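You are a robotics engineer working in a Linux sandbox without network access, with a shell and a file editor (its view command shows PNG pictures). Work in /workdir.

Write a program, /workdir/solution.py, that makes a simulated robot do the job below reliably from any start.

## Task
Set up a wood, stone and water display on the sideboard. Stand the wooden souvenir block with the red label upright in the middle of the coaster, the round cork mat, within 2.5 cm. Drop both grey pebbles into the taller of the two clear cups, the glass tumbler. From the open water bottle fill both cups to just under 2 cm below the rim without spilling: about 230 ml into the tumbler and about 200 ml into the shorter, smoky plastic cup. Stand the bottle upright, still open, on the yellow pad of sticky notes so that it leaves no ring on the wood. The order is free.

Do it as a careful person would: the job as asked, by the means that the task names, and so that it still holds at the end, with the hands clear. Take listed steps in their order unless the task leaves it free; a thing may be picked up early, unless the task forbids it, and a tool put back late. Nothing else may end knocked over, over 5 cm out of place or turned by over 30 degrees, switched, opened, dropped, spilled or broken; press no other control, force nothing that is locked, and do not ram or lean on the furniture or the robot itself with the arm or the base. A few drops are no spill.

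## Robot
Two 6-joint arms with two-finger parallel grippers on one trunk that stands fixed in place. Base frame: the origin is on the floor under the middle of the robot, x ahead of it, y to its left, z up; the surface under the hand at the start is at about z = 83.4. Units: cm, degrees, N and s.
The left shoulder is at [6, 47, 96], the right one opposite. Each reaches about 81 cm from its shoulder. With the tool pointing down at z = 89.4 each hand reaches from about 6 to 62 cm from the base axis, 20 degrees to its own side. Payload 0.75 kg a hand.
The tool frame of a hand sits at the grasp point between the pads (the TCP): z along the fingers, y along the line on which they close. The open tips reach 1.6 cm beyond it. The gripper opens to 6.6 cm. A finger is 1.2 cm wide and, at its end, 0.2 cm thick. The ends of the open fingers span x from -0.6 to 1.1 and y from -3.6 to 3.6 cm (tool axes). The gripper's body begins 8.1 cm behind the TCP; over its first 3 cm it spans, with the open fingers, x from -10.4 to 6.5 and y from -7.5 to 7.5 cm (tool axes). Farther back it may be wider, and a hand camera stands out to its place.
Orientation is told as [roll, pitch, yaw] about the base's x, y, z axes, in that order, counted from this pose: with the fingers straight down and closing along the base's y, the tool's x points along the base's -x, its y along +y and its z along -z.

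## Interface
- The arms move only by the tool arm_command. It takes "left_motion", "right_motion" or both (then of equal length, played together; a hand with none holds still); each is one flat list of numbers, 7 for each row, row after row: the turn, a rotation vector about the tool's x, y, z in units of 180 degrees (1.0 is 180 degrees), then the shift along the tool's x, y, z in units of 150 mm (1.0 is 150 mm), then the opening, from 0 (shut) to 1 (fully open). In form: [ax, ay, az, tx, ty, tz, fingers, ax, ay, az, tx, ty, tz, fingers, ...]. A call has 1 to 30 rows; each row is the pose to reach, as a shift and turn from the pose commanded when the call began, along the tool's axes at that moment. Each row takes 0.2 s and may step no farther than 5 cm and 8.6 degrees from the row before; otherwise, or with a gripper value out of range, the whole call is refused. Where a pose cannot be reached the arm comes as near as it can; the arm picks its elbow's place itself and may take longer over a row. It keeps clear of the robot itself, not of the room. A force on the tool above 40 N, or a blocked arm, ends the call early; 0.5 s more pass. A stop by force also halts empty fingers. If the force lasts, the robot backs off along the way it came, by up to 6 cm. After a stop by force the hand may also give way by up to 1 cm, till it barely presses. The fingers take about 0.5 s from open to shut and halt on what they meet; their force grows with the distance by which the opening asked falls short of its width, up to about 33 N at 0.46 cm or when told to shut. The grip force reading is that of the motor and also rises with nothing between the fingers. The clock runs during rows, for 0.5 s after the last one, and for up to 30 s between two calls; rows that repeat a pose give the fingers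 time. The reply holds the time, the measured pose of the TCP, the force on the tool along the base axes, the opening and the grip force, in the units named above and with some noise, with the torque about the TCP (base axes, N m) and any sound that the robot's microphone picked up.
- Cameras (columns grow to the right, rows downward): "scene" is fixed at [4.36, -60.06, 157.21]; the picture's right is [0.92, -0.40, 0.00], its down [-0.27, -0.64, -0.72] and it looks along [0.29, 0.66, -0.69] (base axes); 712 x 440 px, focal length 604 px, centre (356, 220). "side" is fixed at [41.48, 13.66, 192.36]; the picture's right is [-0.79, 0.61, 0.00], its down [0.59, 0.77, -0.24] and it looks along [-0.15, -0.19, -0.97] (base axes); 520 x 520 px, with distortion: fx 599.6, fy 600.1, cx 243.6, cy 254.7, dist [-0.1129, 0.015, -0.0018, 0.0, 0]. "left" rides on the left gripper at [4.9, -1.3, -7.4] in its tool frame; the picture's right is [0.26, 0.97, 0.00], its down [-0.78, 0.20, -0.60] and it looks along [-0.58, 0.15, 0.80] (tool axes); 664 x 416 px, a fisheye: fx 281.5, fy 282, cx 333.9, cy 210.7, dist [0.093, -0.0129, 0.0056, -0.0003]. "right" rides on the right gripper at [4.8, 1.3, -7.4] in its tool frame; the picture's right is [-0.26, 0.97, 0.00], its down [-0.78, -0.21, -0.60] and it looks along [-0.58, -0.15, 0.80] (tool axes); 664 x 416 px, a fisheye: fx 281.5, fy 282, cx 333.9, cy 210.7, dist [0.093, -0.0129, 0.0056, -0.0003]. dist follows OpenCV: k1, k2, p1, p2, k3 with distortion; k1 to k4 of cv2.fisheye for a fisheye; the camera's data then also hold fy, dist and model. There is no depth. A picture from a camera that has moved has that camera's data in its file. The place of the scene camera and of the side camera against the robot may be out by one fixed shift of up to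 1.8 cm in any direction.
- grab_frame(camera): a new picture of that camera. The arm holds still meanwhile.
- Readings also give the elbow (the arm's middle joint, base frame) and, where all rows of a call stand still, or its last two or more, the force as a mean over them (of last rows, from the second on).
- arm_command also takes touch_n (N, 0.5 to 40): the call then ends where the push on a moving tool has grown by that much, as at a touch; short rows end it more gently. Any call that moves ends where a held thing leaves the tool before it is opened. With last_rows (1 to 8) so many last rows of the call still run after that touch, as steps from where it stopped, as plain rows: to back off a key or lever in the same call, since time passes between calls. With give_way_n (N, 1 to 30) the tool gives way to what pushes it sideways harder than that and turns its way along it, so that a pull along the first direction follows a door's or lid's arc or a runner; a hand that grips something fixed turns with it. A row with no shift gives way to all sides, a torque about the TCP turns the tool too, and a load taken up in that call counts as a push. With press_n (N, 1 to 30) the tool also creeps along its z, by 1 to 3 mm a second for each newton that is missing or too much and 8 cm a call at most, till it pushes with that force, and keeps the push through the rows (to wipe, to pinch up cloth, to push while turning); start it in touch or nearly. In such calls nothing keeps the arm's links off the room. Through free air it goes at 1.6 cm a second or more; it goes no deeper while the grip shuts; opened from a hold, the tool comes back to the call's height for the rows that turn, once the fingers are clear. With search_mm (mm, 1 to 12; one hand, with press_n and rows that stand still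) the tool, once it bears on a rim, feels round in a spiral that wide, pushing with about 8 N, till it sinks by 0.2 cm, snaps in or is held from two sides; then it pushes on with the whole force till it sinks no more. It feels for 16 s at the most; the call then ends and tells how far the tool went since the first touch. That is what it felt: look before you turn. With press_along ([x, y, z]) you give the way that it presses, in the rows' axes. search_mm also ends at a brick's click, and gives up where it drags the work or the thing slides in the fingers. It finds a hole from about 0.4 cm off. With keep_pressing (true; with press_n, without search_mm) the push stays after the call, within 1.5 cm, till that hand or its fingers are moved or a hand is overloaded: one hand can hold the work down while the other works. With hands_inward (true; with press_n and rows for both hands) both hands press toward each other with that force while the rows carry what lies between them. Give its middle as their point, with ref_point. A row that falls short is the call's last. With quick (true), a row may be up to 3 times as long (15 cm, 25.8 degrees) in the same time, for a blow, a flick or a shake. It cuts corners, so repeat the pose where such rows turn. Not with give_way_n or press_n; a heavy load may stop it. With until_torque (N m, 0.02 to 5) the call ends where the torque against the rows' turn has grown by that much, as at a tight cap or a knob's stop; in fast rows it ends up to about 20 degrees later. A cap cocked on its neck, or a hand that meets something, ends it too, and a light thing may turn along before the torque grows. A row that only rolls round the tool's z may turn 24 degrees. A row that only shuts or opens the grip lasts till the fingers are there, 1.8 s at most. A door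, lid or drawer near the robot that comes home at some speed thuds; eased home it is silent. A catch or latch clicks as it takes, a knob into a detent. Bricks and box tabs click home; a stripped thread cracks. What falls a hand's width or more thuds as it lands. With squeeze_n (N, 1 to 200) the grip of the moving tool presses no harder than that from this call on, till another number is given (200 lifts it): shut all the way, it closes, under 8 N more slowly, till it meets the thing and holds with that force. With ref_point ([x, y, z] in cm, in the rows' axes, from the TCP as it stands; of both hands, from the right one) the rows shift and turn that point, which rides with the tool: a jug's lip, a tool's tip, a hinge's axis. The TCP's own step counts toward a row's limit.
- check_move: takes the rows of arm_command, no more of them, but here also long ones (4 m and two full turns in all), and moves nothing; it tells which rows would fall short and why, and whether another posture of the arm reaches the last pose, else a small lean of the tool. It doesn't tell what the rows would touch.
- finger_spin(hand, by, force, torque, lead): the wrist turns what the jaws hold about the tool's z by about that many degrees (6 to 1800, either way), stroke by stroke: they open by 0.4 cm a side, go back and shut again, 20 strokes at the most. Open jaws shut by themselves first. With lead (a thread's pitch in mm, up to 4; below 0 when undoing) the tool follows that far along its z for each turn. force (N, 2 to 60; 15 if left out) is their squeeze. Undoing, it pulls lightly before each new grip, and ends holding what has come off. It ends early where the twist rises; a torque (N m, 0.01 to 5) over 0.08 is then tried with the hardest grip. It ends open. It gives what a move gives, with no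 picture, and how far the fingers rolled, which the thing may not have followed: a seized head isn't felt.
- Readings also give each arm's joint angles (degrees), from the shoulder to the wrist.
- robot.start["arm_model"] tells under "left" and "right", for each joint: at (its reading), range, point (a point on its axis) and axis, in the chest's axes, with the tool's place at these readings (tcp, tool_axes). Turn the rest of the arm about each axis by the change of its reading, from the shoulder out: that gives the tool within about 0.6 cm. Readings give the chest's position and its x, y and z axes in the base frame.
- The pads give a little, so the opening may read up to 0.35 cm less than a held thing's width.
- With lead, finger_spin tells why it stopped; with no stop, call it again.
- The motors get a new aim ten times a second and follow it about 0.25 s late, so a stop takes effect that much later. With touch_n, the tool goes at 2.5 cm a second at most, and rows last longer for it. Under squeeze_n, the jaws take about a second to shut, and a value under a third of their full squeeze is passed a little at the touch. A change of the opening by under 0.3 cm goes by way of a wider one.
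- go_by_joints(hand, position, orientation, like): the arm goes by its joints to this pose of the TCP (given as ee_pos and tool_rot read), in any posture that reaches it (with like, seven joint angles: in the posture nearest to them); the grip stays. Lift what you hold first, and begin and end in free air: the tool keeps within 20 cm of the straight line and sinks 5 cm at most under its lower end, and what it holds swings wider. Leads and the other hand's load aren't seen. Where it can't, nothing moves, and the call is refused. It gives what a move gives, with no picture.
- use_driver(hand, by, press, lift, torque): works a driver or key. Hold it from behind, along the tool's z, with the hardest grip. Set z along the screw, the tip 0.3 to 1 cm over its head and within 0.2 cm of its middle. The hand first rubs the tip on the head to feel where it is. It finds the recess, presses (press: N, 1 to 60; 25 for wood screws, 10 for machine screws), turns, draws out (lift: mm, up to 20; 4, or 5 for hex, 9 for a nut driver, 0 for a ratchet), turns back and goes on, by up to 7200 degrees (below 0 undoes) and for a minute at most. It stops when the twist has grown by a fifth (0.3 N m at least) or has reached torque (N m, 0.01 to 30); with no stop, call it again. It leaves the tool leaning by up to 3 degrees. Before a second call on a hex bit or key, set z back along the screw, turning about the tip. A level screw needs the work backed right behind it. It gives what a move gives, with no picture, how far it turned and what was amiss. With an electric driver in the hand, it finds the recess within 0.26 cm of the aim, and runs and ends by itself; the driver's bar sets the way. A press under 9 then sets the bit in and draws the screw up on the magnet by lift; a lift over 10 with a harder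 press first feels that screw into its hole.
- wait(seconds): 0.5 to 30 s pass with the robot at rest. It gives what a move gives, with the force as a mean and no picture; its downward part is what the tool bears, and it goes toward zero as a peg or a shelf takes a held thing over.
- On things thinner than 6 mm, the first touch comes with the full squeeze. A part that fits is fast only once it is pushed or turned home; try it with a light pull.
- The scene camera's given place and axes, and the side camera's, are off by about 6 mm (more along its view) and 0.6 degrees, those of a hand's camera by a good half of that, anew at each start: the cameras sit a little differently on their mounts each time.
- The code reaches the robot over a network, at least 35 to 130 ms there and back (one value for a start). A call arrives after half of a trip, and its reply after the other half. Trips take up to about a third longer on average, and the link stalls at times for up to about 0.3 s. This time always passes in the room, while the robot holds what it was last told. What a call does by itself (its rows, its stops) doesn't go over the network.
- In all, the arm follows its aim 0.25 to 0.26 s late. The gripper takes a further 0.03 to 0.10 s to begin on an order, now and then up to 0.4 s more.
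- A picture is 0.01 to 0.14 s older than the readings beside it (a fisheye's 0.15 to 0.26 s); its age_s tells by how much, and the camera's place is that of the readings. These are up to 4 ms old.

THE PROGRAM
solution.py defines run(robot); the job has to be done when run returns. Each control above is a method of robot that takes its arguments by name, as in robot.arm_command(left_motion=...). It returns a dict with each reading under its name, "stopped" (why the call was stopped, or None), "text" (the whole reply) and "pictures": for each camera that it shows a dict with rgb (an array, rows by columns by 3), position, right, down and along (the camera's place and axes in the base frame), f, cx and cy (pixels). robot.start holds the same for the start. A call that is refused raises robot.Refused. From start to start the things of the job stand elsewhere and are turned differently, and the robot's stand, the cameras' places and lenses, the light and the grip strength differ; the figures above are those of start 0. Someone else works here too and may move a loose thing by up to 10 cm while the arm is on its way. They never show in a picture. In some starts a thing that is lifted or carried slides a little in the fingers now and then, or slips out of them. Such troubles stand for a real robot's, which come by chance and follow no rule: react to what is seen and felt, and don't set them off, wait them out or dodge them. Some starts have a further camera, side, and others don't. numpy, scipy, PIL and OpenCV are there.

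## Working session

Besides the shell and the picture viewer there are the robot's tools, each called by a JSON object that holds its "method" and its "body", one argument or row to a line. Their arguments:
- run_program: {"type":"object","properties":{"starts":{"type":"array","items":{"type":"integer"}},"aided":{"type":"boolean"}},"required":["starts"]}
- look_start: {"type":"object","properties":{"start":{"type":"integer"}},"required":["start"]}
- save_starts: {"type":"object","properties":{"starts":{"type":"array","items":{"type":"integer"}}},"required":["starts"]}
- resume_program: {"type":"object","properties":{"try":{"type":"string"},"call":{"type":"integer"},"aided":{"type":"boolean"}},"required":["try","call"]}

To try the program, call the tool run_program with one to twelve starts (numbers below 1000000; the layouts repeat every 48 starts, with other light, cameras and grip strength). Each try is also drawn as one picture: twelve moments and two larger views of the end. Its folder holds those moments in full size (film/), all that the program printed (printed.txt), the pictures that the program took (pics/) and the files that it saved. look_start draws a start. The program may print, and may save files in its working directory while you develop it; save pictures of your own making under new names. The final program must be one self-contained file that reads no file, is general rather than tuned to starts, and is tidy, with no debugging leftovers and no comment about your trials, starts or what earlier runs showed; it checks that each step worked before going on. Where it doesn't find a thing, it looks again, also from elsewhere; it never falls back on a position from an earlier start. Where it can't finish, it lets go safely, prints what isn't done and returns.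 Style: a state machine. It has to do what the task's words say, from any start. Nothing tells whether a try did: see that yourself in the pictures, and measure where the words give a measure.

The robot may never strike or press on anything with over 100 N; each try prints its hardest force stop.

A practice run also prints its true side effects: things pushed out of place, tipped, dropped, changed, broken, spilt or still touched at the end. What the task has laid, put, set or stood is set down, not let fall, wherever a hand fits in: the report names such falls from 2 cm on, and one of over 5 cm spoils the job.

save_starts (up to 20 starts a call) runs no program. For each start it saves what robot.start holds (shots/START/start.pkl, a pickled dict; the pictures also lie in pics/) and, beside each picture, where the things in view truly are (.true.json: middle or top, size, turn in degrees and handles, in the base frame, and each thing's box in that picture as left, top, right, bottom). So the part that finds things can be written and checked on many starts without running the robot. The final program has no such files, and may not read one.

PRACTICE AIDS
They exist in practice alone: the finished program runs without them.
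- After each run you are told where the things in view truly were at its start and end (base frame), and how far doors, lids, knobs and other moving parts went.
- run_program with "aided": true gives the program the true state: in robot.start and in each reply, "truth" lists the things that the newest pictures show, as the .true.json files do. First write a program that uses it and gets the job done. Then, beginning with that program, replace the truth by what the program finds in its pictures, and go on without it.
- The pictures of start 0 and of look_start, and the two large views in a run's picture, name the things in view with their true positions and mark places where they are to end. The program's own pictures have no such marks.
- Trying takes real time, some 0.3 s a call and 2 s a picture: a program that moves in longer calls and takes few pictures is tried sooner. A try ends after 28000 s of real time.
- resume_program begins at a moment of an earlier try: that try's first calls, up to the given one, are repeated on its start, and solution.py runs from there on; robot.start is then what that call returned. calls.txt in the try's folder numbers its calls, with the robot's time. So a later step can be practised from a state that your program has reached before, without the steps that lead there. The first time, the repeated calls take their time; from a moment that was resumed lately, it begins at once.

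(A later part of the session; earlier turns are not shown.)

```bash
cd /workdir && cat src/55_scene.py src/60_hand.py
```

```text
# ---------------------------------------------------------------- where the things are

FOOTPRINTS = {"coaster": 5.0, "block": 2.5, "trophy": 3.0, "chest": 6.5, "bottle": 3.2, "tumbler": 3.4, "cup": 3.2,
              "pad": 3.8, "lid": 1.6, "pebble": 1.1}
LEAST_LIKENESS = {"coaster": 0.5, "block": 0.42, "trophy": 0.3, "chest": 0.35, "bottle": 0.3, "tumbler": 0.28,
                  "cup": 0.28, "pad": 0.35, "lid": 0.4, "pebble": 0.22, "wall": 0.2, "lamp": 0.3}
LEAST_CLOSE_LIKENESS = {"coaster": 0.4, "block": 0.4, "bottle": 0.4, "tumbler": 0.36, "cup": 0.36, "pad": 0.4, "pebble": 0.38}
SUPPORTS = {"block": ("coaster", COASTER_HEIGHT), "bottle": ("pad", PAD_HEIGHT)}
NEEDED = ("coaster", "block", "bottle", "tumbler", "cup", "pad", "pebble 1", "pebble 2")
STANDING_DOUBT = (0.012, 0.3, 0.6, 0.08)


class Scene:
    """The things' poses on the sideboard, as far as the pictures have told."""

    def __init__(self):
        self.places = {}

    def without(self, *names):
        return {name: pose for name, pose in self.places.items() if name not in names}

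    def base_of(self, name, pose):
        """How high over the sideboard a thing stands at a pose."""
        support, height = SUPPORTS.get(name, (None, 0.0))
        return height if support in self.places and flat_distance(pose, self.places[support]) < 3.5 else 0.0

    def frame(self, name):
        pose = self.places[name]
        return on_table(pose, self.base_of(name, pose)), about(2, pose[2])

    def candidates(self, name, views, places, yaw=None):
        """Likeness and pose of what looks like a thing near these places and overlaps no other thing."""
        kind = kind_of(name)
        stacked = [each for thing, (support, _) in SUPPORTS.items() if name in (thing, support) for each in (thing, support)]
        others = Obstacles(self.without(name, *stacked))

        def has_room(xy):
            return (others.distance(on_table(xy, 0.2)) > FOOTPRINTS[kind] - 0.9) & (xy[:, 0] > others.front - 1.5)

        found = search(SHAPES[kind], views, places[has_room(places)], 6, yaw)
        return [(score, pose) for score, pose in found if score > LEAST_LIKENESS[kind] and has_room(pose[None, :2])[0]]

    def survey(self, views):
        """Find everything afresh, the plainest things first."""
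        self.places = {}
        self.find_along("wall", views, grid(np.arange(40, 90, 0.25), [-25.0]))
        area = grid(np.arange(20, self.places.get("wall", [76])[0], 0.6), np.arange(-62, 50, 0.6))
        for name in ("coaster", "block", "trophy", "chest", "bottle", "tumbler", "cup", "pad", "lid", "pebble 1", "pebble 2"):
            found = self.candidates(name, views, area)
            if found:
                self.places[name] = found[0][1]
        if "wall" in self.places:
            rightmost = min(pose[1] for pose in self.places.values())
            self.find_along("lamp", views, grid(self.places["wall"][0] - np.arange(9, 4, -0.5), np.arange(rightmost - 3, -85, -0.3)))

    def find_along(self, name, views, places):
        """Put a fixture at the first of these places that looks nearly as much like it as any."""
        poses = np.c_[places, np.zeros(len(places))]
        scores = SHAPES[name].likeness(views, poses, 0.3)
        if scores.max() > LEAST_LIKENESS[name]:
            self.places[name] = poses[np.argmax(scores > 0.78 * scores.max())]

    def around(self, name, reach):
        steps = grid(span(reach, 0.6), span(reach, 0.6))
        return self.places[name][:2] + steps[np.hypot(*steps.T) <= reach]

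    def put(self, name, origin, axes):
        self.places[name] = np.r_[origin[:2], np.radians(heading_of(axes[:, 0]))]

    def refind(self, name, views, reach, unturned=False):
        """Look for a thing in views within reach of where it was. Tells whether it was found."""
        pose, found = self.places[name], []
        yaw = pose[2] if unturned and name == "block" else None
        for base in {0.0, self.base_of(name, pose)}:
            raised = [view.within(on_table([0, 0], base), np.eye(3)) for view in views]
            found += self.candidates(name, raised, self.around(name, reach), yaw)
        if found:
            self.places[name] = max(found, key=lambda entry: entry[0])[1]
        return bool(found)

    def spot(self, name, view):
        """A thing's origin and axes as a hand sees them, if the view shows it about where it should be."""
        shape, (origin, axes) = SHAPES[kind_of(name)], self.frame(name)
        steps = span(7.2 if shape.period else 2.4, 0.3)
        frames = [(origin + lift * UP, axes) for lift in (span(0.9, 0.3) if name == "bottle" else [0.0])]
        score, *frame = best_fit(shape, view, frames, grid(steps, steps, shape.wobble[::2]), view.tcp, STANDING_DOUBT)
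        return frame if score > LEAST_CLOSE_LIKENESS[kind_of(name)] else None

    def pebbles_inside(self, view):
        """How many pebbles a view from above shows on the tumbler's bottom."""
        origin, axes = self.spot("tumbler", view) or self.frame("tumbler")
        views = [view.within(origin + INSIDES["tumbler"][0][0] * UP, axes)]
        poses = grid(span(2.7, 0.15), span(2.7, 0.15), SHAPES["pebble"].wobble)
        poses = poses[np.hypot(poses[:, 0], poses[:, 1]) < 2.7]
        scores = SHAPES["pebble"].likeness(views, poses, 0.1)
        return int((scores[peaks(poses[:, :2], scores, 1.6, 2)] > 0.4).sum())
# ---------------------------------------------------------------- a hand

HELD_DOUBT = (0.03, 0.4, 0.1, 0.02)


def reading_axes(angles):
    return Rotation.from_euler("xyz", angles, degrees=True).as_matrix() @ TOOL_DOWN


def lengths_along(places, axes, step, swing):
    """The running length of a row of poses, in steps of so many cm or degrees."""
    turns = np.degrees(np.linalg.norm(turn_of(axes[1:] @ np.swapaxes(axes[:-1], 1, 2)), axis=1))
    return np.r_[0, np.cumsum(np.maximum(np.linalg.norm(np.diff(places, axis=0), axis=1) / step, turns / swing) + 1e-6)]


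class Hand:
    """One arm, moved by its true joint angles: the readings plus the offsets that the survey finds."""

    def __init__(self, robot, side):
        self.robot, self.side = robot, side
        self.offsets = np.zeros(6)
        self.note(robot.start)
        self.aim = self.readings.copy()
        self.target = self.readings.copy()
        self.opening = FULL_OPENING
        self.load, self.grip, self.held_width = None, None, 0.0
        self.way_out, self.way_in, self.halted = [], [], False
        camera, axes = Camera(robot.start["pictures"][side]), reading_axes(robot.start[side + "_tool_rot"])
        self.told_mount = camera.posed(axes.T @ (camera.place - robot.start[side + "_ee_pos"]), axes.T @ camera.axes)
        self.mount = calibrate_mount(self.told_mount, robot.start["pictures"][side]["rgb"])

    def note(self, reply):
        self.time = float(reply["t"])
        self.readings = np.radians(np.delete(reply[self.side + "_joint angles"], 2))
        self.width = float(reply[self.side + "_grip_width"])
        self.force = np.array(reply[self.side + "_wrist_force"], float)

    @property
    def joints(self):
        return self.readings + self.offsets

    @property
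    def bend(self):
        return 1 if self.joints[4] > 0 else -1

    @property
    def pose(self):
        return forward(self.side, self.joints)[:2]

    @property
    def goal(self):
        return forward(self.side, self.target)[:2]

    @property
    def heading(self):
        return heading_of(self.goal[1][:, 2])

    @property
    def body(self):
        return Body(self.side, self.width, placed_balls(self.load, *self.grip) if self.load else NO_BALLS)

    @property
    def room(self):
        return self.body.room(self.joints)

    def grasp(self, name, origin, axes, width, force):
        """Shut the fingers on a thing at a pose, which should leave them within a range of widths."""
        self.set_fingers(0.0, squeeze_n=force)
        if not width[0] < self.width < width[1]:
            raise Trouble(f"the fingers found no hold on the {name}")
        tcp, tool = self.pose
        self.load, self.grip, self.held_width = name, (tool.T @ (origin - tcp), tool.T @ axes), self.width
        self.way_in, self.way_out = self.way_out, []

    def release(self, opening):
        self.load = None
        self.set_fingers(opening)

    @property
    def holds(self):
        return self.load is not None and self.width > 0.6 * self.held_width

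    def tool_for(self, origin, axes):
        """The tool poses that bring the held thing to these poses."""
        tool = axes @ self.grip[1].T
        return origin - tool @ self.grip[0], tool

    def held_pose(self):
        tcp, tool = self.pose
        return tcp + tool @ self.grip[0], tool @ self.grip[1]

    @property
    def tilt(self):
        return tilt_of(self.held_pose()[1])

    def check_grip(self, view):
        """Learn from a view, its own or the other hand's, how the held thing has slid or turned in the fingers."""
        tcp, tool = (view.tcp, view.tool) if view.side == self.side else self.pose
        origin, axes = tcp + tool @ self.grip[0], tool @ self.grip[1]
        frames = [(tcp + swing @ (origin - tcp - slide * axes[:, 2]), swing @ axes)
                  for swing in turn(span(0.21, 0.07)[:, None] * tool[:, 1]) for slide in np.arange(-0.8, 2.5, 0.4)]
        poses = grid(span(1.2, 0.3), span(1.2, 0.3), [0.0])
        score, origin, axes = best_fit(SHAPES[self.load], view, frames, poses, tcp, HELD_DOUBT)
        if score > LEAST_CLOSE_LIKENESS[self.load]:
            self.grip = tool.T @ (origin - tcp), tool.T @ axes

    def command(self, aims, **options):
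        """One call through these joint aims."""
        place, axes, _ = forward(self.side, self.aim)
        places, turns, _ = forward(self.side, aims)
        rows = np.c_[turn_of(axes.T @ turns) / np.pi, (places - place) @ axes / 15,
                     np.full(len(aims), self.opening / FULL_OPENING)]
        reply = self.robot.arm_command(**{self.side + "_motion": rows.ravel().tolist()}, **options)
        self.note(reply)
        self.aim = aims[-1]
        stop = reply["stopped"] or ("a pose was out of reach" if "out of reach" in reply["text"] else None)
        if stop:
            self.aim, self.target, self.halted = self.readings.copy(), self.joints, True
            raise Trouble(f"the {self.side} arm stopped: {stop}")
        if self.load and not self.holds:
            raise Trouble(f"the {self.load} slipped out of the fingers")

    def follow(self, path, step=4.5, swing=8.0, keep_trim=True):
        """Move smoothly along true joint angles by at most so many cm and degrees a row."""
        trim = self.aim - self.target + self.offsets
        path = np.vstack([self.target, path])
        fading = np.ones(len(path)) if keep_trim else np.linspace(1, 0, len(path))
        aims = path - self.offsets + trim * fading[:, None]
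        length = lengths_along(*forward(self.side, aims)[:2], step, swing)
        calls = int(np.ceil(1.4 * length[-1] / 28))
        rows = int(np.ceil(1.4 * length[-1] / calls))
        time = np.arange(1, rows + 1) / rows
        eased = time - 0.35 * np.sin(2 * np.pi * time) / (2 * np.pi)
        for call in range(calls):
            marks = (call + eased) / calls * length[-1]
            self.target = np.array([np.interp(marks[-1], length, joint) for joint in path.T])
            self.command(np.array([np.interp(marks, length, joint) for joint in aims.T]).T)

    def solve(self, place, axes):
        joints, spare = inverse(self.side, place, axes, self.bend)
        if spare.min() < -3:
            raise Trouble(f"the {self.side} arm cannot reach there")
        return joints

    def line(self, place, axes=None, **pace):
        """Move the tool straight to a pose."""
        start, start_axes = self.goal
        share = np.linspace(0, 1, 21)[1:, None]
        turns = turn(share * turn_of((start_axes if axes is None else axes) @ start_axes.T))
        self.follow(self.solve(start + share * (place - start), turns @ start_axes), **pace)

    def shift(self, by, **pace):
        self.line(self.goal[0] + by, **pace)

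    def catch_up(self, share):
        """Let the next move make up for a share of what the soft joints trail behind their target."""
        self.target = self.target + share * np.clip(self.joints - self.target, -0.04, 0.04)

    def settle(self, within=0.2, tries=4):
        target, (goal, goal_axes) = self.target, self.goal
        for _ in range(tries):
            place, axes = self.pose
            if np.linalg.norm(place - goal) < within and np.linalg.norm(turn_of(axes @ goal_axes.T)) < within / 14:
                break
            self.catch_up(0.8)
            self.follow(target[None], step=0.8)

    def touch_down(self, place, axes, early):
        """Lower the tool until its fingertips or its load bear lightly, at a place or up to so much above it.

        The joints' friction also holds the tool for a while, so a halt well above the place has to last longer.
        """
        self.line(place + (early + 0.4) * UP, axes, step=1.0)
        friction, height, stuck = max(self.force[2], 7.0), early, 0.0
        self.settle(0.3, 2)
        while height > -4.0:
            before = np.array([self.pose[0][2], forward(self.side, self.aim)[0][2]])
            self.catch_up(0.3)
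            self.line(place + height * UP, axes)
            sunk, pushed = before - [self.pose[0][2], forward(self.side, self.aim)[0][2]]
            stuck = 0.0 if sunk > 0.6 * pushed else stuck + pushed - sunk
            enough = np.interp(self.pose[0][2] - place[2], [0.6, 1.6], [0.7, 2.8])
            if (stuck > enough and self.force[2] > 7.5) or (stuck > 0.2 and self.force[2] > friction + 9):
                self.shift(min(stuck, 1.6) * UP)
                return
            height -= 0.25 if stuck else 0.4
        raise Trouble(f"the {self.side} hand found nothing to bear on")

    def rise(self, height, obstacles):
        """Go straight up to a height over the sideboard, or as far as the arm and the room allow."""
        place, axes = self.goal
        places = place + np.arange(1.0, TABLE + height - place[2])[:, None] * UP
        if len(places):
            joints, spare = inverse(self.side, places, np.broadcast_to(axes, places.shape + (3,)), self.bend)
            floor = min(obstacles.gap(self.body, self.target), 2.0) - 0.3
            fine = np.cumprod((spare > 3) & (obstacles.gap(self.body, joints) > floor)).astype(bool)
            if fine.any():
                self.follow(joints[fine], step=2.0)

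    def back_out(self):
        while self.way_out:
            self.line(*self.way_out.pop(0), step=1.5)

    def travel(self, joints, obstacles):
        """Take the empty hand to a posture by a clear way."""
        def solve(q):
            return q, np.degrees(np.minimum(q - JOINT_RANGES[:, 0], JOINT_RANGES[:, 1] - q).min(-1))

        def solve_bent(q):
            return q, np.minimum(solve(q)[1], np.degrees(q[..., 4] * self.bend - 0.15))

        same_bend = joints[4] * self.bend > 0
        path = Route(self.body, obstacles, (self.target, joints), solve_bent if same_bend else solve,
                     np.radians([14, 14, 14, 16, 20, 20]), laden=False).path()
        straight = np.flatnonzero(np.abs(path[:, 4]) < 0.2)
        if not same_bend:
            first, last = max(straight[0] - 1, 0), min(straight[-1] + 1, len(path) - 1)
            self.follow(path[:first + 1], keep_trim=False)
            self.take_posture(path[last])
            path = path[last:]
        self.follow(path, keep_trim=False)

    def take_posture(self, joints):
        """Go by the joints: this passes the straight wrist, which rows cannot, and makes the commanded pose known."""
        aim = joints - self.offsets
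        place, axes, _ = forward(self.side, aim)
        reply = self.robot.go_by_joints(
            hand=self.side, position=place.tolist(), like=np.insert(np.degrees(aim), 2, 0.0).tolist(),
            orientation=Rotation.from_matrix(axes @ TOOL_DOWN).as_euler("xyz", degrees=True).tolist())
        self.note(reply)
        if reply["stopped"] or np.abs(self.readings - aim).max() > 0.15:
            self.aim, self.target, self.halted = self.readings.copy(), self.joints, True
            raise Trouble(f"the {self.side} arm did not take its posture")
        self.aim, self.target, self.halted = aim, joints, False

    def route_to(self, joints, obstacles):
        """A clear and low way for the held thing to a posture, which tilts it no further than it is at either end."""
        def state_of(q):
            tcp, tool, _ = forward(self.side, q)
            thing = tool @ self.grip[1]
            lean = np.cross(UP, thing[:, 2])
            tilt = unit(lean) * np.arctan2(np.linalg.norm(lean), thing[2, 2])
            yaw = np.radians(heading_of((turn(-tilt) @ thing)[:, 0]))
            return np.r_[tcp, (tilt @ about(2, yaw))[:2], yaw]

        def solve(states):
            tilts = turn((states[..., 3:] * [1, 1, 0]).reshape(-1, 3)).reshape(states.shape[:-1] + (3, 3))
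            return inverse(self.side, states[..., :3], about(2, states[..., 5]) @ tilts @ self.grip[1].T, self.bend)

        start = end = state_of(self.target)
        for between in np.linspace(self.target, joints, 12):
            last, end = end, state_of(between)
            end[5] = last[5] + (end[5] - last[5] + np.pi) % (2 * np.pi) - np.pi
        return Route(self.body, obstacles, (start, end), solve, np.array([5, 5, 5, 0, 0, 0.25]), laden=True).path()

    def set_fingers(self, opening, **options):
        """Open or shut the fingers and wait until they are at rest."""
        if opening != self.opening:
            self.opening, before = opening, -1.0
            while abs(self.width - before) > 0.06 and abs(self.width - opening) > 0.1:
                before = self.width
                self.command(np.array([self.aim] * 2), **options)

    def rest(self, seconds):
        self.command(np.array([self.aim] * max(round((seconds - 0.5) / 0.2), 1)))

    def look(self, still=True):
        """A picture, by default after the arm has come to rest."""
        if still:
            self.rest(0.7)
        return self.view_of(self.robot.grab_frame(camera=self.side)["pictures"][self.side])

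    def view_of(self, picture):
        camera = Camera(picture)
        tool = camera.axes @ self.told_mount.axes.T
        readings = inverse(self.side, camera.place - tool @ self.told_mount.place, tool, self.bend)[0]
        mask = finger_mask(self.mount, self.width, 4)
        view = View(self.side, readings, self.mount, np.ascontiguousarray(picture["rgb"]), mask)
        view.locate(self.offsets)
        return view
```

```bash
cd /workdir && cat src/40_shapes.py src/70_choose.py
```

```text
# ---------------------------------------------------------------- what the things look like

BRIGHTER = np.array([1.2, 1.2, 0.6])
REDDER = np.array([4.0, -4.0, 0.0])
YELLOWER = np.array([1.5, 1.5, -3.0])


def ring(radius, height, count, opaque=False):
    """A level circle as points, tangents and the ways from which they can be seen."""
    points, tangents = circle(radius, height, count)
    return points, tangents, np.cross(tangents, UP) * opaque


def face(corners, normal, spacing):
    points, tangents = polyline(corners, spacing, closed=True)
    return points, tangents, np.tile(np.array(normal, float), (len(points), 1))


def level_corners(half_x, half_y, height):
    return [(half_x * i, half_y * j, height) for i, j in ((-1, -1), (1, -1), (1, 1), (-1, 1))]


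def front_corners(x, right, left, low, high):
    return [(x, right, low), (x, left, low), (x, left, high), (x, right, high)]


def box(y, half_x, half_y, low, high, spacing):
    """The top and the sides of a box."""
    bottom, top = (np.array(level_corners(half_x, half_y, height)) + [0, y, 0] for height in (low, high))
    return [face(top, UP, spacing)] + [face([bottom[k - 1], bottom[k], top[k], top[k - 1]],
                                            np.cross(top[k] - top[k - 1], UP), spacing) for k in range(4)]


def border(corners, spacing=1.5):
    return polyline(corners, spacing, closed=True)[0]


def dots(radius, height, count=12):
    return circle(radius, height, count)[0]


class Shape:
    """A thing's edges and contrasts in its own frame. A pose is x, y and the turn about the vertical.

    curves: edges fixed on the thing. profiles: heights and radii of round parts, whose outline depends on the view.
    contrasts: pairs of points, the way in which the first differ in colour from the second, and whence that shows.
    period: the turn after which it looks the same, or 0 for a round thing.
    """

    def __init__(self, curves, profiles=(), contrasts=(), period=0.0, spacing=0.9):
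        self.curves, self.period = joined(*curves), period
        self.wobble = span(0.135, 0.045) if period else [0.0]
        self.contrasts = [(*contrast, UP)[:4] for contrast in contrasts]
        pieces = [polyline([(r, 0, h) for h, r in profile], spacing) for profile in profiles]
        self.slopes = joined(*pieces) if pieces else None
        self.middle = UP * np.concatenate([part[0][:, 2] for part in curves + pieces]).mean()

    def contours(self, poses, eye):
        """Points, tangents and visibility of the edges, for each pose, as seen from a place."""
        origins = on_table(poses)[:, None]
        spin = np.swapaxes(about(2, poses[:, 2]), 1, 2)
        points, tangents, normals = (part @ spin for part in self.curves)
        points = points + origins
        seen = ((eye - points) * normals).sum(-1) >= 0
        if self.slopes is None:
            return points, tangents, seen
        (radius, _, height), (flare, _, rise) = self.slopes[0].T, self.slopes[1].T
        to_eye = eye - origins
        distance = np.hypot(to_eye[..., 0], to_eye[..., 1]) + 1e-6
        toward = to_eye * [1, 1, 0] / distance[..., None]
        cosine = (radius + flare / rise * (to_eye[..., 2] - height)) / distance
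        sine = np.sqrt(np.maximum(1 - cosine ** 2, 0))
        points, tangents, seen = [points], [tangents], [seen]
        for hand in (-1, 1):
            outward = toward * cosine[..., None] + hand * np.cross(UP, toward) * sine[..., None]
            points.append(origins + outward * radius[:, None] + UP * height[:, None])
            tangents.append(outward * flare[:, None] + UP * rise[:, None])
            seen.append(sine > 0.3)
        return np.concatenate(points, 1), np.concatenate(tangents, 1), np.concatenate(seen, 1)

    def edge_sums(self, view, poses, spread):
        """How well a view's edges run along the thing's, summed over the share of them that it shows, and that share."""
        points, tangents, seen = self.contours(poses, view.camera.place)
        uv, normals = view.camera.outline(points, tangents)
        shares = (seen & view.shows(uv)) / np.maximum(seen.sum(1, keepdims=True), 1)
        return np.array([(edge_agreement(view.field(spread), uv, normals) * shares).sum(1), shares.sum(1)])

    def contrast_sums(self, view, poses):
        """The same for the contrasts."""
        origins, spin = on_table(poses), np.swapaxes(about(2, poses[:, 2]), 1, 2)
        facing = [(unit(view.camera.place - origins) * (whence @ spin)).sum(1) > 0.2 for *_, whence in self.contrasts]
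        sums = np.zeros((2, len(poses)))
        for (inner, outer, way, _), faces in zip(self.contrasts, facing):
            a, b = (view.camera.pixels(points @ spin + origins[:, None]) for points in (inner, outer))
            shares = (view.shows(a) & view.shows(b)) * (faces / np.maximum(sum(facing), 1) / len(inner))[:, None]
            sums += (np.tanh((sample(view.colours, a) - sample(view.colours, b)) @ way) * shares).sum(1), shares.sum(1)
        return sums

    def likeness(self, views, poses, slack, by_contrast=0.5):
        """About 0 where the views show nothing of the kind, up to 1 where they show the thing within slack of a pose."""
        edges, contrasts = np.zeros((2, 2, len(poses)))
        by_contrast = by_contrast if self.contrasts else 0.0
        middles = on_table(poses) + self.middle
        for view in views:
            camera = view.camera
            ranges = np.linalg.norm(middles - camera.place, axis=1)
            framed = (np.abs(camera.pixels(middles) - camera.centre) < camera.centre + 60).all(1)
            near = np.flatnonzero(framed & (ranges < SIGHT_RANGE))
            for part in np.array_split(near, len(near) // 1000 + 1) if len(near) else ():
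                if by_contrast < 1:
                    spread = np.round(2 * slack * camera.focal[0] / np.median(ranges[near])) / 2
                    edges[:, part] += self.edge_sums(view, poses[part], np.clip(spread, 1.2, 6))
                if by_contrast > 0:
                    contrasts[:, part] += self.contrast_sums(view, poses[part])
        means = [total / (shown + 0.2 * np.sqrt(len(views))) for total, shown in (edges, contrasts)]
        return (1 - by_contrast) * means[0] + by_contrast * means[1]


class Stone(Shape):
    """A grey ellipsoid."""

    def __init__(self, half_axes):
        super().__init__([ring(1.0, half_axes[2], 20)])
        self.half_axes, self.wobble = np.array(half_axes), np.arange(6) * np.pi / 6

    def contours(self, poses, eye):
        middles, stretch = on_table(poses) + self.middle, about(2, poses[:, 2]) * self.half_axes
        sight = unit(np.linalg.solve(stretch, (eye - middles)[..., None])[..., 0])
        across = unit(np.cross(sight, [0.6, 0.8, 0.0]))
        plane = np.stack([across, np.cross(sight, across), 0 * sight], 1) @ np.swapaxes(stretch, 1, 2)
        points, tangents, _ = self.curves
        return middles[:, None] + points @ plane, tangents @ plane, np.ones((len(poses), len(points)), bool)

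    def edge_sums(self, view, poses, spread):
        """Whatever is as warm in colour as wood or brass counts against it."""
        total, shown = super().edge_sums(view, poses, spread)
        red, _, blue = sample(view.colours, view.camera.pixels(on_table(poses) + self.middle)).T
        return np.array([total - 0.4 * shown * np.clip((red - blue - 0.22) / 0.25, 0, 1), shown])


SIGHT_RANGE = 58.0
TUMBLER_RIM, CUP_RIM = (9.2, 3.88), (7.5, 3.7)
BOTTLE_PROFILE = [(0.6, 3.15), (13.2, 3.15), (14.3, 2.95), (18.9, 1.28)]
BOTTLE_HEIGHT, MOUTH_RADIUS = 21.3, 1.15
COASTER_HEIGHT, PAD_HEIGHT, PEBBLE_HEIGHT = 0.6, 1.0, 1.3
HEADSTOCK_Y = -3.9

SHAPES = {
    "coaster": Shape([ring(4.97, 0.5, 40)], contrasts=[(dots(4.2, 0.6), dots(5.9, 0.3), BRIGHTER),
                                                       (dots(2.5, 0.6), dots(6.5, 0.3), BRIGHTER)]),
    "pad": Shape([face(level_corners(3.8, 3.8, 0.75), UP, 0.8)], period=np.pi / 2,
                 contrasts=[(dots(3.0, 1.0), dots(6.2, 0.5), BRIGHTER), (dots(2.2, 1.0), dots(6.6, 0.5), BRIGHTER)]),
    "block": Shape([*box(0, 2.5, 5, 0, 4, 1.1), face(front_corners(-2.5, -4.6, 4.6, 0.4, 3.6), (-1, 0, 0), 1.2),
                    *box(HEADSTOCK_Y, 0.5, 1.15, 8.4, 12.5, 1.4)],
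                   period=2 * np.pi,
                   contrasts=[(border(front_corners(-2.5, -3.6, 3.6, 1.4, 2.6)), border(level_corners(0.6, 3.6, 4)) - [1.3, 0, 0], REDDER, np.array([-1.0, 0, 0])),
                              (border(level_corners(1.8, 4.3, 4), 2.2), border(level_corners(1.8, 4.3, 4), 2.2) * [3.0, 1.7, 0.5], BRIGHTER)]),
    "tumbler": Shape([ring(TUMBLER_RIM[1], TUMBLER_RIM[0], 44), ring(3.4, 0.1, 24, opaque=True)],
                     [[(1.0, 3.55), (8.6, 3.9)]]),
    "cup": Shape([ring(CUP_RIM[1], CUP_RIM[0], 36), ring(3.2, 0.1, 24, opaque=True)], [[(0.6, 3.25), (7.2, 3.72)]]),
    "bottle": Shape([ring(radius, height, count, opaque=True) for radius, height, count in (
        (2.9, 0.2, 20), (3.15, 6.22, 20), (3.15, 6.6, 16), (3.15, 11.35, 28), (1.55, 19.85, 16), (1.55, 20.2, 16))],
        [BOTTLE_PROFILE]),
    "pebble": Stone((1.27, 1.03, PEBBLE_HEIGHT / 2)),
    "lid": Shape([ring(1.55, 1.0, 20)], contrasts=[(dots(0.9, 1.3), dots(2.8, 0.6), YELLOWER)]),
    "wall": Shape([face([(0, -16, 0), (0, 16, 0)], UP, 1.0)],
                  contrasts=[(border([(3, -16, 0), (3, 16, 0)]), border([(-1.2, -16, 0), (-1.2, 16, 0)]), BRIGHTER)]),
    "lamp": Shape([face(front_corners(0, -0.7, 0.7, 2, 30), (0, 0, 0), 1.5)],
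                  contrasts=[(border([(0, y, 2), (0, y, 30)]), border([(0, 0, 2), (0, 0, 30)]), BRIGHTER) for y in (-2.2, 2.2)]),
    "trophy": Shape([ring(2.95, 3.0, 16)], [[(0.3, 3.0), (2.6, 3.0)], [(4.0, 1.8), (7.0, 0.55), (9.5, 0.85), (11.0, 0.4), (15.0, 0.4)]],
                    contrasts=[(dots(1.0, 17.3, 8), dots(3.2, 17.3, 8), YELLOWER), (dots(1.0, 4.6, 8), dots(3.0, 4.6, 8), YELLOWER)]),
    "chest": Shape([face(front_corners(-6.75, -11, 11, 0.2, 12), (0, 0, 0), 1.2)],
                   contrasts=[(border(front_corners(-6.75, -9.5, 9.5, 2, 10.5), 3), border(front_corners(-6.75, -9.5, 9.5, 2, 10.5), 3) * [1, 1.35, 1.9] - [0, 0, 5.6], REDDER)]),
}


def peaks(spots, scores, apart, count):
    """The numbers of the best spots that lie apart from each other."""
    chosen, scores = [], scores.copy()
    for _ in range(count):
        chosen.append(np.argmax(scores))
        scores[np.linalg.norm(spots - spots[chosen[-1]], axis=1) < apart] = -np.inf
    return chosen


def search(shape, views, places, count=6, yaw=None):
    """The likeliest poses of a thing near the places, and near a yaw if one is given, with their likeness."""
    turns = np.arange(0, shape.period - 0.01, np.pi / 12) if yaw is None else yaw + span(np.pi / 4, np.pi / 12)
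    if shape.period:
        coarse = places[::3]
        poses = np.c_[np.repeat(coarse, len(turns[::2]), 0), np.tile(turns[::2], len(coarse))]
        seeds = poses[peaks(poses[:, :2], shape.likeness(views, poses, 0, by_contrast=1), 3.0, count)]
    else:
        poses = np.c_[places, np.zeros(len(places))]
        seeds = poses[peaks(places, shape.likeness(views, poses, 0.33), 2.5, count)]
    found = []
    for pose in seeds:
        if shape.period:
            poses = [pose[0], pose[1], 0] + grid(span(1.5, 0.5), span(1.5, 0.5), turns)
            pose = poses[np.argmax(shape.likeness(views, poses, 0.38))]
        poses = pose + grid(span(0.6, 0.15), span(0.6, 0.15), shape.wobble)
        scores = shape.likeness(views, poses, 0.16)
        found.append((float(scores.max()), poses[np.argmax(scores)]))
    return sorted(found, key=lambda entry: -entry[0])


def fit(shape, view, origin, axes, pivot, doubt, reach):
    """Lay a thing's edges on those of one picture. Gives its origin and axes as that hand sees them.

    doubt: how far it may be turned about the pivot (radians) and shifted, and moved and turned on its own base.
    reach: how far from the guess its edges may lie, in cm.
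    """
    scale = np.repeat(doubt, (3, 3, 2, 1))

    def posed(x):
        swing, shift, (dx, dy, spin) = turn(x[:3] * scale[:3]), x[3:6] * scale[3:6], x[6:] * scale[6:]
        return pivot + swing @ (origin + axes @ [dx, dy, 0] - pivot) + shift, swing @ axes @ about(2, spin)

    x = np.zeros(9)
    distance = np.linalg.norm(origin + axes @ shape.middle - view.camera.place)
    for pixels in np.geomspace(max(reach * view.camera.focal[0] / distance, 3.0), 2.0, 5):
        camera = view.within(*posed(x)).camera
        points, tangents, seen = (part[0] for part in shape.contours(np.zeros((1, 3)), camera.place))
        uv, normals = camera.outline(points, tangents)
        seen = seen & view.shows(uv)
        points, uv, normals, steps = points[seen] - TABLE * UP, uv[seen], normals[seen], span(pixels, 0.25)
        if len(points) < 6:
            break
        strength = edge_strength(view.tensor, uv[:, None] + normals[:, None] * steps[:, None], normals[:, None])
        best = (np.sqrt(strength) * np.exp(-0.5 * (steps / pixels) ** 2)).argmax(1)
        found = uv + normals * steps[best, None]
        weight = np.minimum(strength.max(1) / 0.03, 1) * (best > 0) * (best < len(steps) - 1)

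        def misfit(x):
            place, spin = posed(x)
            errors = ((view.camera.pixels(place + points @ spin.T) - found) * normals).sum(1) / max(pixels / 3, 1.0)
            return np.r_[0.6 * weight * errors / np.sqrt(1 + errors ** 2 / 3), x]

        x = least_squares(misfit, x, max_nfev=10).x
    return posed(x)


def best_fit(shape, view, frames, poses, pivot, doubt):
    """Likeness, origin and axes of a thing's best fit to a close view, tried at poses in each of some frames."""
    scores = np.concatenate([shape.likeness([view.within(*frame)], poses, 0.25, 0.2) for frame in frames])
    origins = np.concatenate([origin + poses[:, :2] @ axes[:, :2].T for origin, axes in frames])
    spins = np.concatenate([axes @ about(2, poses[:, 2]) for _, axes in frames])
    chosen = peaks(np.c_[origins, 8 * spins[:, 0]], scores, 0.8, 5)
    fits = [fit(shape, view, origins[k], spins[k], pivot, doubt, 0.35) for k in chosen]
    scores = [shape.likeness([view.within(*frame)], np.zeros((1, 3)), 0.08, 0.2)[0] for frame in fits]
    return max(scores), *fits[int(np.argmax(scores))]
# ---------------------------------------------------------------- choosing poses

GRASP_HEIGHT, CONE_HEIGHT = 10.0, 16.8
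STAND_OFF, HOVER, PEBBLE_OPENING = 8.0, 3.5, 4.6
POUR_TILTS = np.array([45.0, 60.0, 70.0, 80.0, 90.0, 102.0])
BLOCK_ANCHOR = np.array([0.0, -0.4, 0.0])
RIMS = {"tumbler": TUMBLER_RIM, "cup": CUP_RIM}
STAND_YAWS = np.arange(-60, 121, 5.0)


def turning(heading, other):
    """What it costs to swing the hand round the bottle from one heading to another."""
    return (((heading - other + 180) % 360 - 180) / 50) ** 2


class Choice:
    """The cheapest of some candidates, each a row of tool poses, with the values that describe it."""

    def __init__(self, body, obstacles, places, axes, liking, values, bends=(1, -1), near=None):
        rated = [rate(body, obstacles, places, axes, bend) for bend in bends]
        self.costs = np.array([costs for _, costs in rated]) + liking
        if near is not None:
            self.costs += np.array([0.25 * np.linalg.norm(joints[:, 0] - near, axis=1) for joints, _ in rated])
        which, index = np.unravel_index(np.argmin(self.costs), self.costs.shape)
        self.cost, self.values = float(self.costs[which, index]), values[index]
        self.joints, self.places = rated[which][0][index], places[index]
        self.axes = np.broadcast_to(axes, places.shape + (3,))[index]
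        self.headings = np.degrees(np.arctan2(axes[:, 0, 1, 2], axes[:, 0, 0, 2]))

    def costs_from(self, headings):
        """What the choice would cost a hand that comes from each of these headings."""
        return (self.costs.min(0) + turning(self.headings, headings[:, None])).min(1)

    def or_trouble(self, what):
        if self.cost > 100:
            raise Trouble(f"no room to {what}")
        return self


def backed_off(places, axes, *backs):
    """Rows of places that lie so far back along the tool."""
    return places[..., None, :] - np.array(backs)[:, None] * axes[..., None, :, 2]


def viewpoint(hand, name, places, balls, dips, ranges, avoid=(), vague=None):
    """A pose from which a hand's camera has a free sight of a thing, far from the places to avoid."""
    centre = on_table(places[name]) + SHAPES[kind_of(name)].middle
    values = grid(np.arange(-150, 151, 7.5), dips, ranges)
    axes = tool_axes(values[:, 0], values[:, 1])
    tcp = centre - axes @ hand.mount.place - values[:, 2:] * (axes @ hand.mount.rays(hand.mount.centre - [0, 95]))
    eyes = tcp + axes @ hand.mount.place
    heights = np.maximum((centre[2] - TABLE) * np.array([0.35, 1.0, 1.5]), 1.0)
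    marks = on_table(places[name]) + np.vstack([dots(FOOTPRINTS[kind_of(name)], height, 6) for height in heights])
    share = np.linspace(0.12, 0.95, 16)[:, None, None, None]
    others = Obstacles({other: pose for other, pose in places.items() if other != name}, balls)
    hidden = np.clip(0.5 - others.distance(marks + (eyes[:, None] - marks) * share).min(0), 0, 1).mean(1)
    liking = 22 * hidden + 0.12 * (values[:, 2] - ranges[0]) + 0.06 * np.abs(values[:, 1] - dips[0])
    for eye in avoid:
        liking += 6 * np.exp(-(np.linalg.norm(eyes - eye, axis=1) / 12) ** 2)
    return Choice(Body(hand.side, FULL_OPENING), Obstacles(places, balls + [0, 0, 0, 3.0], vague), tcp[:, None],
                  axes[:, None], liking, values, near=hand.joints)


def block_grasps(pose):
    """Tool poses across the block's base or its headstock, with the width that the fingers meet and a cost."""
    grasps = [((0, y, 2.5), dip, 0, 5.0, 0.3 * y + 0.02 * abs(dip - 55)) for y in (1.0, 2.5) for dip in (35, 45, 55, 65)]
    grasps += [((0, HEADSTOCK_Y, 10.8), dip, roll, 1.0, 3.0) for dip in range(30, 151, 15) for roll in (0, 180)]
    spots, dips, rolls, widths, liking = (np.array(column, float) for column in zip(*grasps))
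    spin = about(2, pose[2])
    return on_table(pose) + spots @ spin.T, spin @ tool_axes(-90.0, dips, rolls), widths, liking


def block_set_down(hand, grip, spot, yaw, obstacles, bends):
    """How to turn the block so that the hand can stand it on a spot and leave."""
    yaws = yaw + np.radians(np.arange(-90, 91, 15.0))
    spins = about(2, yaws)
    axes = spins @ grip[1].T
    tcp = spot - spins @ BLOCK_ANCHOR - axes @ grip[0]
    body = Body(hand.side, FULL_OPENING, placed_balls("block", *grip))
    places = np.concatenate([tcp[:, None], backed_off(tcp + UP, axes, STAND_OFF)], 1)
    return Choice(body, obstacles, places, axes[:, None], 1.2 * np.abs(yaws - yaw), yaws, bends)


def block_pick(hand, pose, spot, obstacles):
    """The grasp that suits both the block's place and the spot where it is to stand."""
    places, axes, _, liking = block_grasps(pose)
    corners = on_table(pose) + border(level_corners(2.5, 5, 4)) @ about(2, pose[2]).T
    past_fingers = finger_mask(hand.mount, FULL_OPENING, 4)
    liking += [10 * (1 - sample(past_fingers, hand.mount.carried(tcp - STAND_OFF * tool[:, 2], tool).pixels(corners)).mean())
               for tcp, tool in zip(places, axes)]
    choices = []
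    for bend in (1, -1):
        later = [block_set_down(hand, (tool.T @ (on_table(pose) - tcp), tool.T @ about(2, pose[2])), spot, pose[2],
                                obstacles, (bend,)).cost for tcp, tool in zip(places, axes)]
        rows = np.concatenate([backed_off(places, axes, STAND_OFF, STAND_OFF / 2, 0), places[:, None] + HOVER * UP], 1)
        choices.append(Choice(Body(hand.side, FULL_OPENING), obstacles, rows, axes[:, None], liking + later,
                              np.arange(len(places)), (bend,), hand.joints))
    return min(choices, key=lambda choice: choice.cost)


def pebble_way(origin, axes):
    """Tool places from standing off, down to where the fingertips flank a pebble, and up again with it."""
    tcp = origin - axes @ [0.45, 0, 1.6] + 0.3 * np.linalg.norm(axes[..., :2, 2], axis=-1, keepdims=True) * UP
    return backed_off(tcp, axes, STAND_OFF, 2.5, 0, 0, 0) + np.array([0, 1.0, 1.2, 0, HOVER])[:, None] * UP


def pebble_pick(hand, pose, obstacles):
    values = grid(np.arange(-180, 180, 7.5), [90.0, 80.0, 70.0, 60.0, 50.0, 42.0], [0.0, 180.0])
    axes = tool_axes(*values.T)
    liking = 0.05 * (90 - values[:, 1]) + (values[:, 2] > 0)
    return Choice(Body(hand.side, PEBBLE_OPENING), obstacles, pebble_way(on_table(pose), axes), axes[:, None], liking,
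                  values, near=hand.joints)


def pebble_drop(hand, pose, obstacles):
    values = grid(np.arange(-180, 180, 15.0), [90.0, 80.0, 70.0], [0.0, 180.0])
    axes = tool_axes(*values.T)
    tcp = on_table(pose, TUMBLER_RIM[0] - 0.8) - axes @ [0.45, 0, 0]
    return Choice(Body(hand.side, 3.0), obstacles, backed_off(tcp, axes, STAND_OFF, STAND_OFF / 2, 0), axes[:, None],
                  0.05 * (90 - values[:, 1]), values, (hand.bend,), hand.joints)


def bottle_grip(dip):
    """How the bottle is meant to sit in the fingers."""
    axes = tool_axes(0.0, dip).T
    return axes @ (-GRASP_HEIGHT * UP), axes


def bottle_stand(grip, spot, obstacles, bend, liking=0.0):
    """Tool poses at a bottle that stands on a spot: round its body, round its cone, and standing off."""
    yaws = np.radians(STAND_YAWS)
    axes = about(2, yaws) @ grip[1].T
    tcp = spot - axes @ grip[0]
    cone = tcp + (CONE_HEIGHT - GRASP_HEIGHT) * UP
    back = cone - STAND_OFF * unit(axes[:, :, 2] * [1, 1, 0])
    return Choice(Body("right", FULL_OPENING), obstacles, np.stack([tcp, cone, back], 1), axes[:, None], liking, yaws, (bend,))


def pouring_poses(grip, name, pose, values, tilts):
    """Tool poses that hold the bottle's lip over a cup. Values: the way of the pour, the hand's turn, extra height."""
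    way, swivel, extra = (values[..., k, None] for k in range(3))
    tilt, way = np.radians(tilts), np.radians(way)
    toward = np.stack([np.cos(way), np.sin(way), 0 * way], -1)
    tipping = np.cross(UP, toward) * tilt[:, None]
    bottle = turn(tipping.reshape(-1, 3)).reshape(tipping.shape + (3,)) @ about(2, way + np.radians(swivel))
    height = extra + np.maximum(RIMS[name][0] + 3.2 + 3.8 * np.maximum(np.cos(tilt), 0),
                                BOTTLE_HEIGHT * np.cos(tilt) + 3.2 * np.sin(tilt) + 2.2)
    throw = 1.55 + 0.15 * extra + MOUTH_RADIUS * np.cos(tilt)
    mouth = on_table(pose) + height[..., None] * UP - toward * throw[..., None]
    axes = bottle @ grip[1].T
    return mouth - BOTTLE_HEIGHT * bottle[..., 2] - axes @ grip[0], axes


def pour_choice(grip, name, pose, obstacles, bend, avoid=(), heading=None):
    """From where to pour into a cup. The bottle is tipped mostly by rolling the hand, which the pads hold best."""
    values = grid(np.arange(-180, 180, 7.5), [-115, -102, -90, -78, -65, -52, 52, 65, 78, 90, 102], [0.0, 1.2, 2.5, 4.0])
    places, axes = pouring_poses(grip, name, pose, values, POUR_TILTS)
    body = Body("right", 6.0, placed_balls("bottle", *grip))
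    liking = 0.25 * values[:, 2] ** 2 + ((np.abs(values[:, 1]) - 90) / 22) ** 2
    if heading is not None:
        liking += turning(values[:, 0] + values[:, 1], heading)
    for way in avoid:
        liking += 200 * (np.abs((values[:, 0] - way + 180) % 360 - 180) < 20)
    return Choice(body, obstacles, places, axes, liking, values, (bend,))
```

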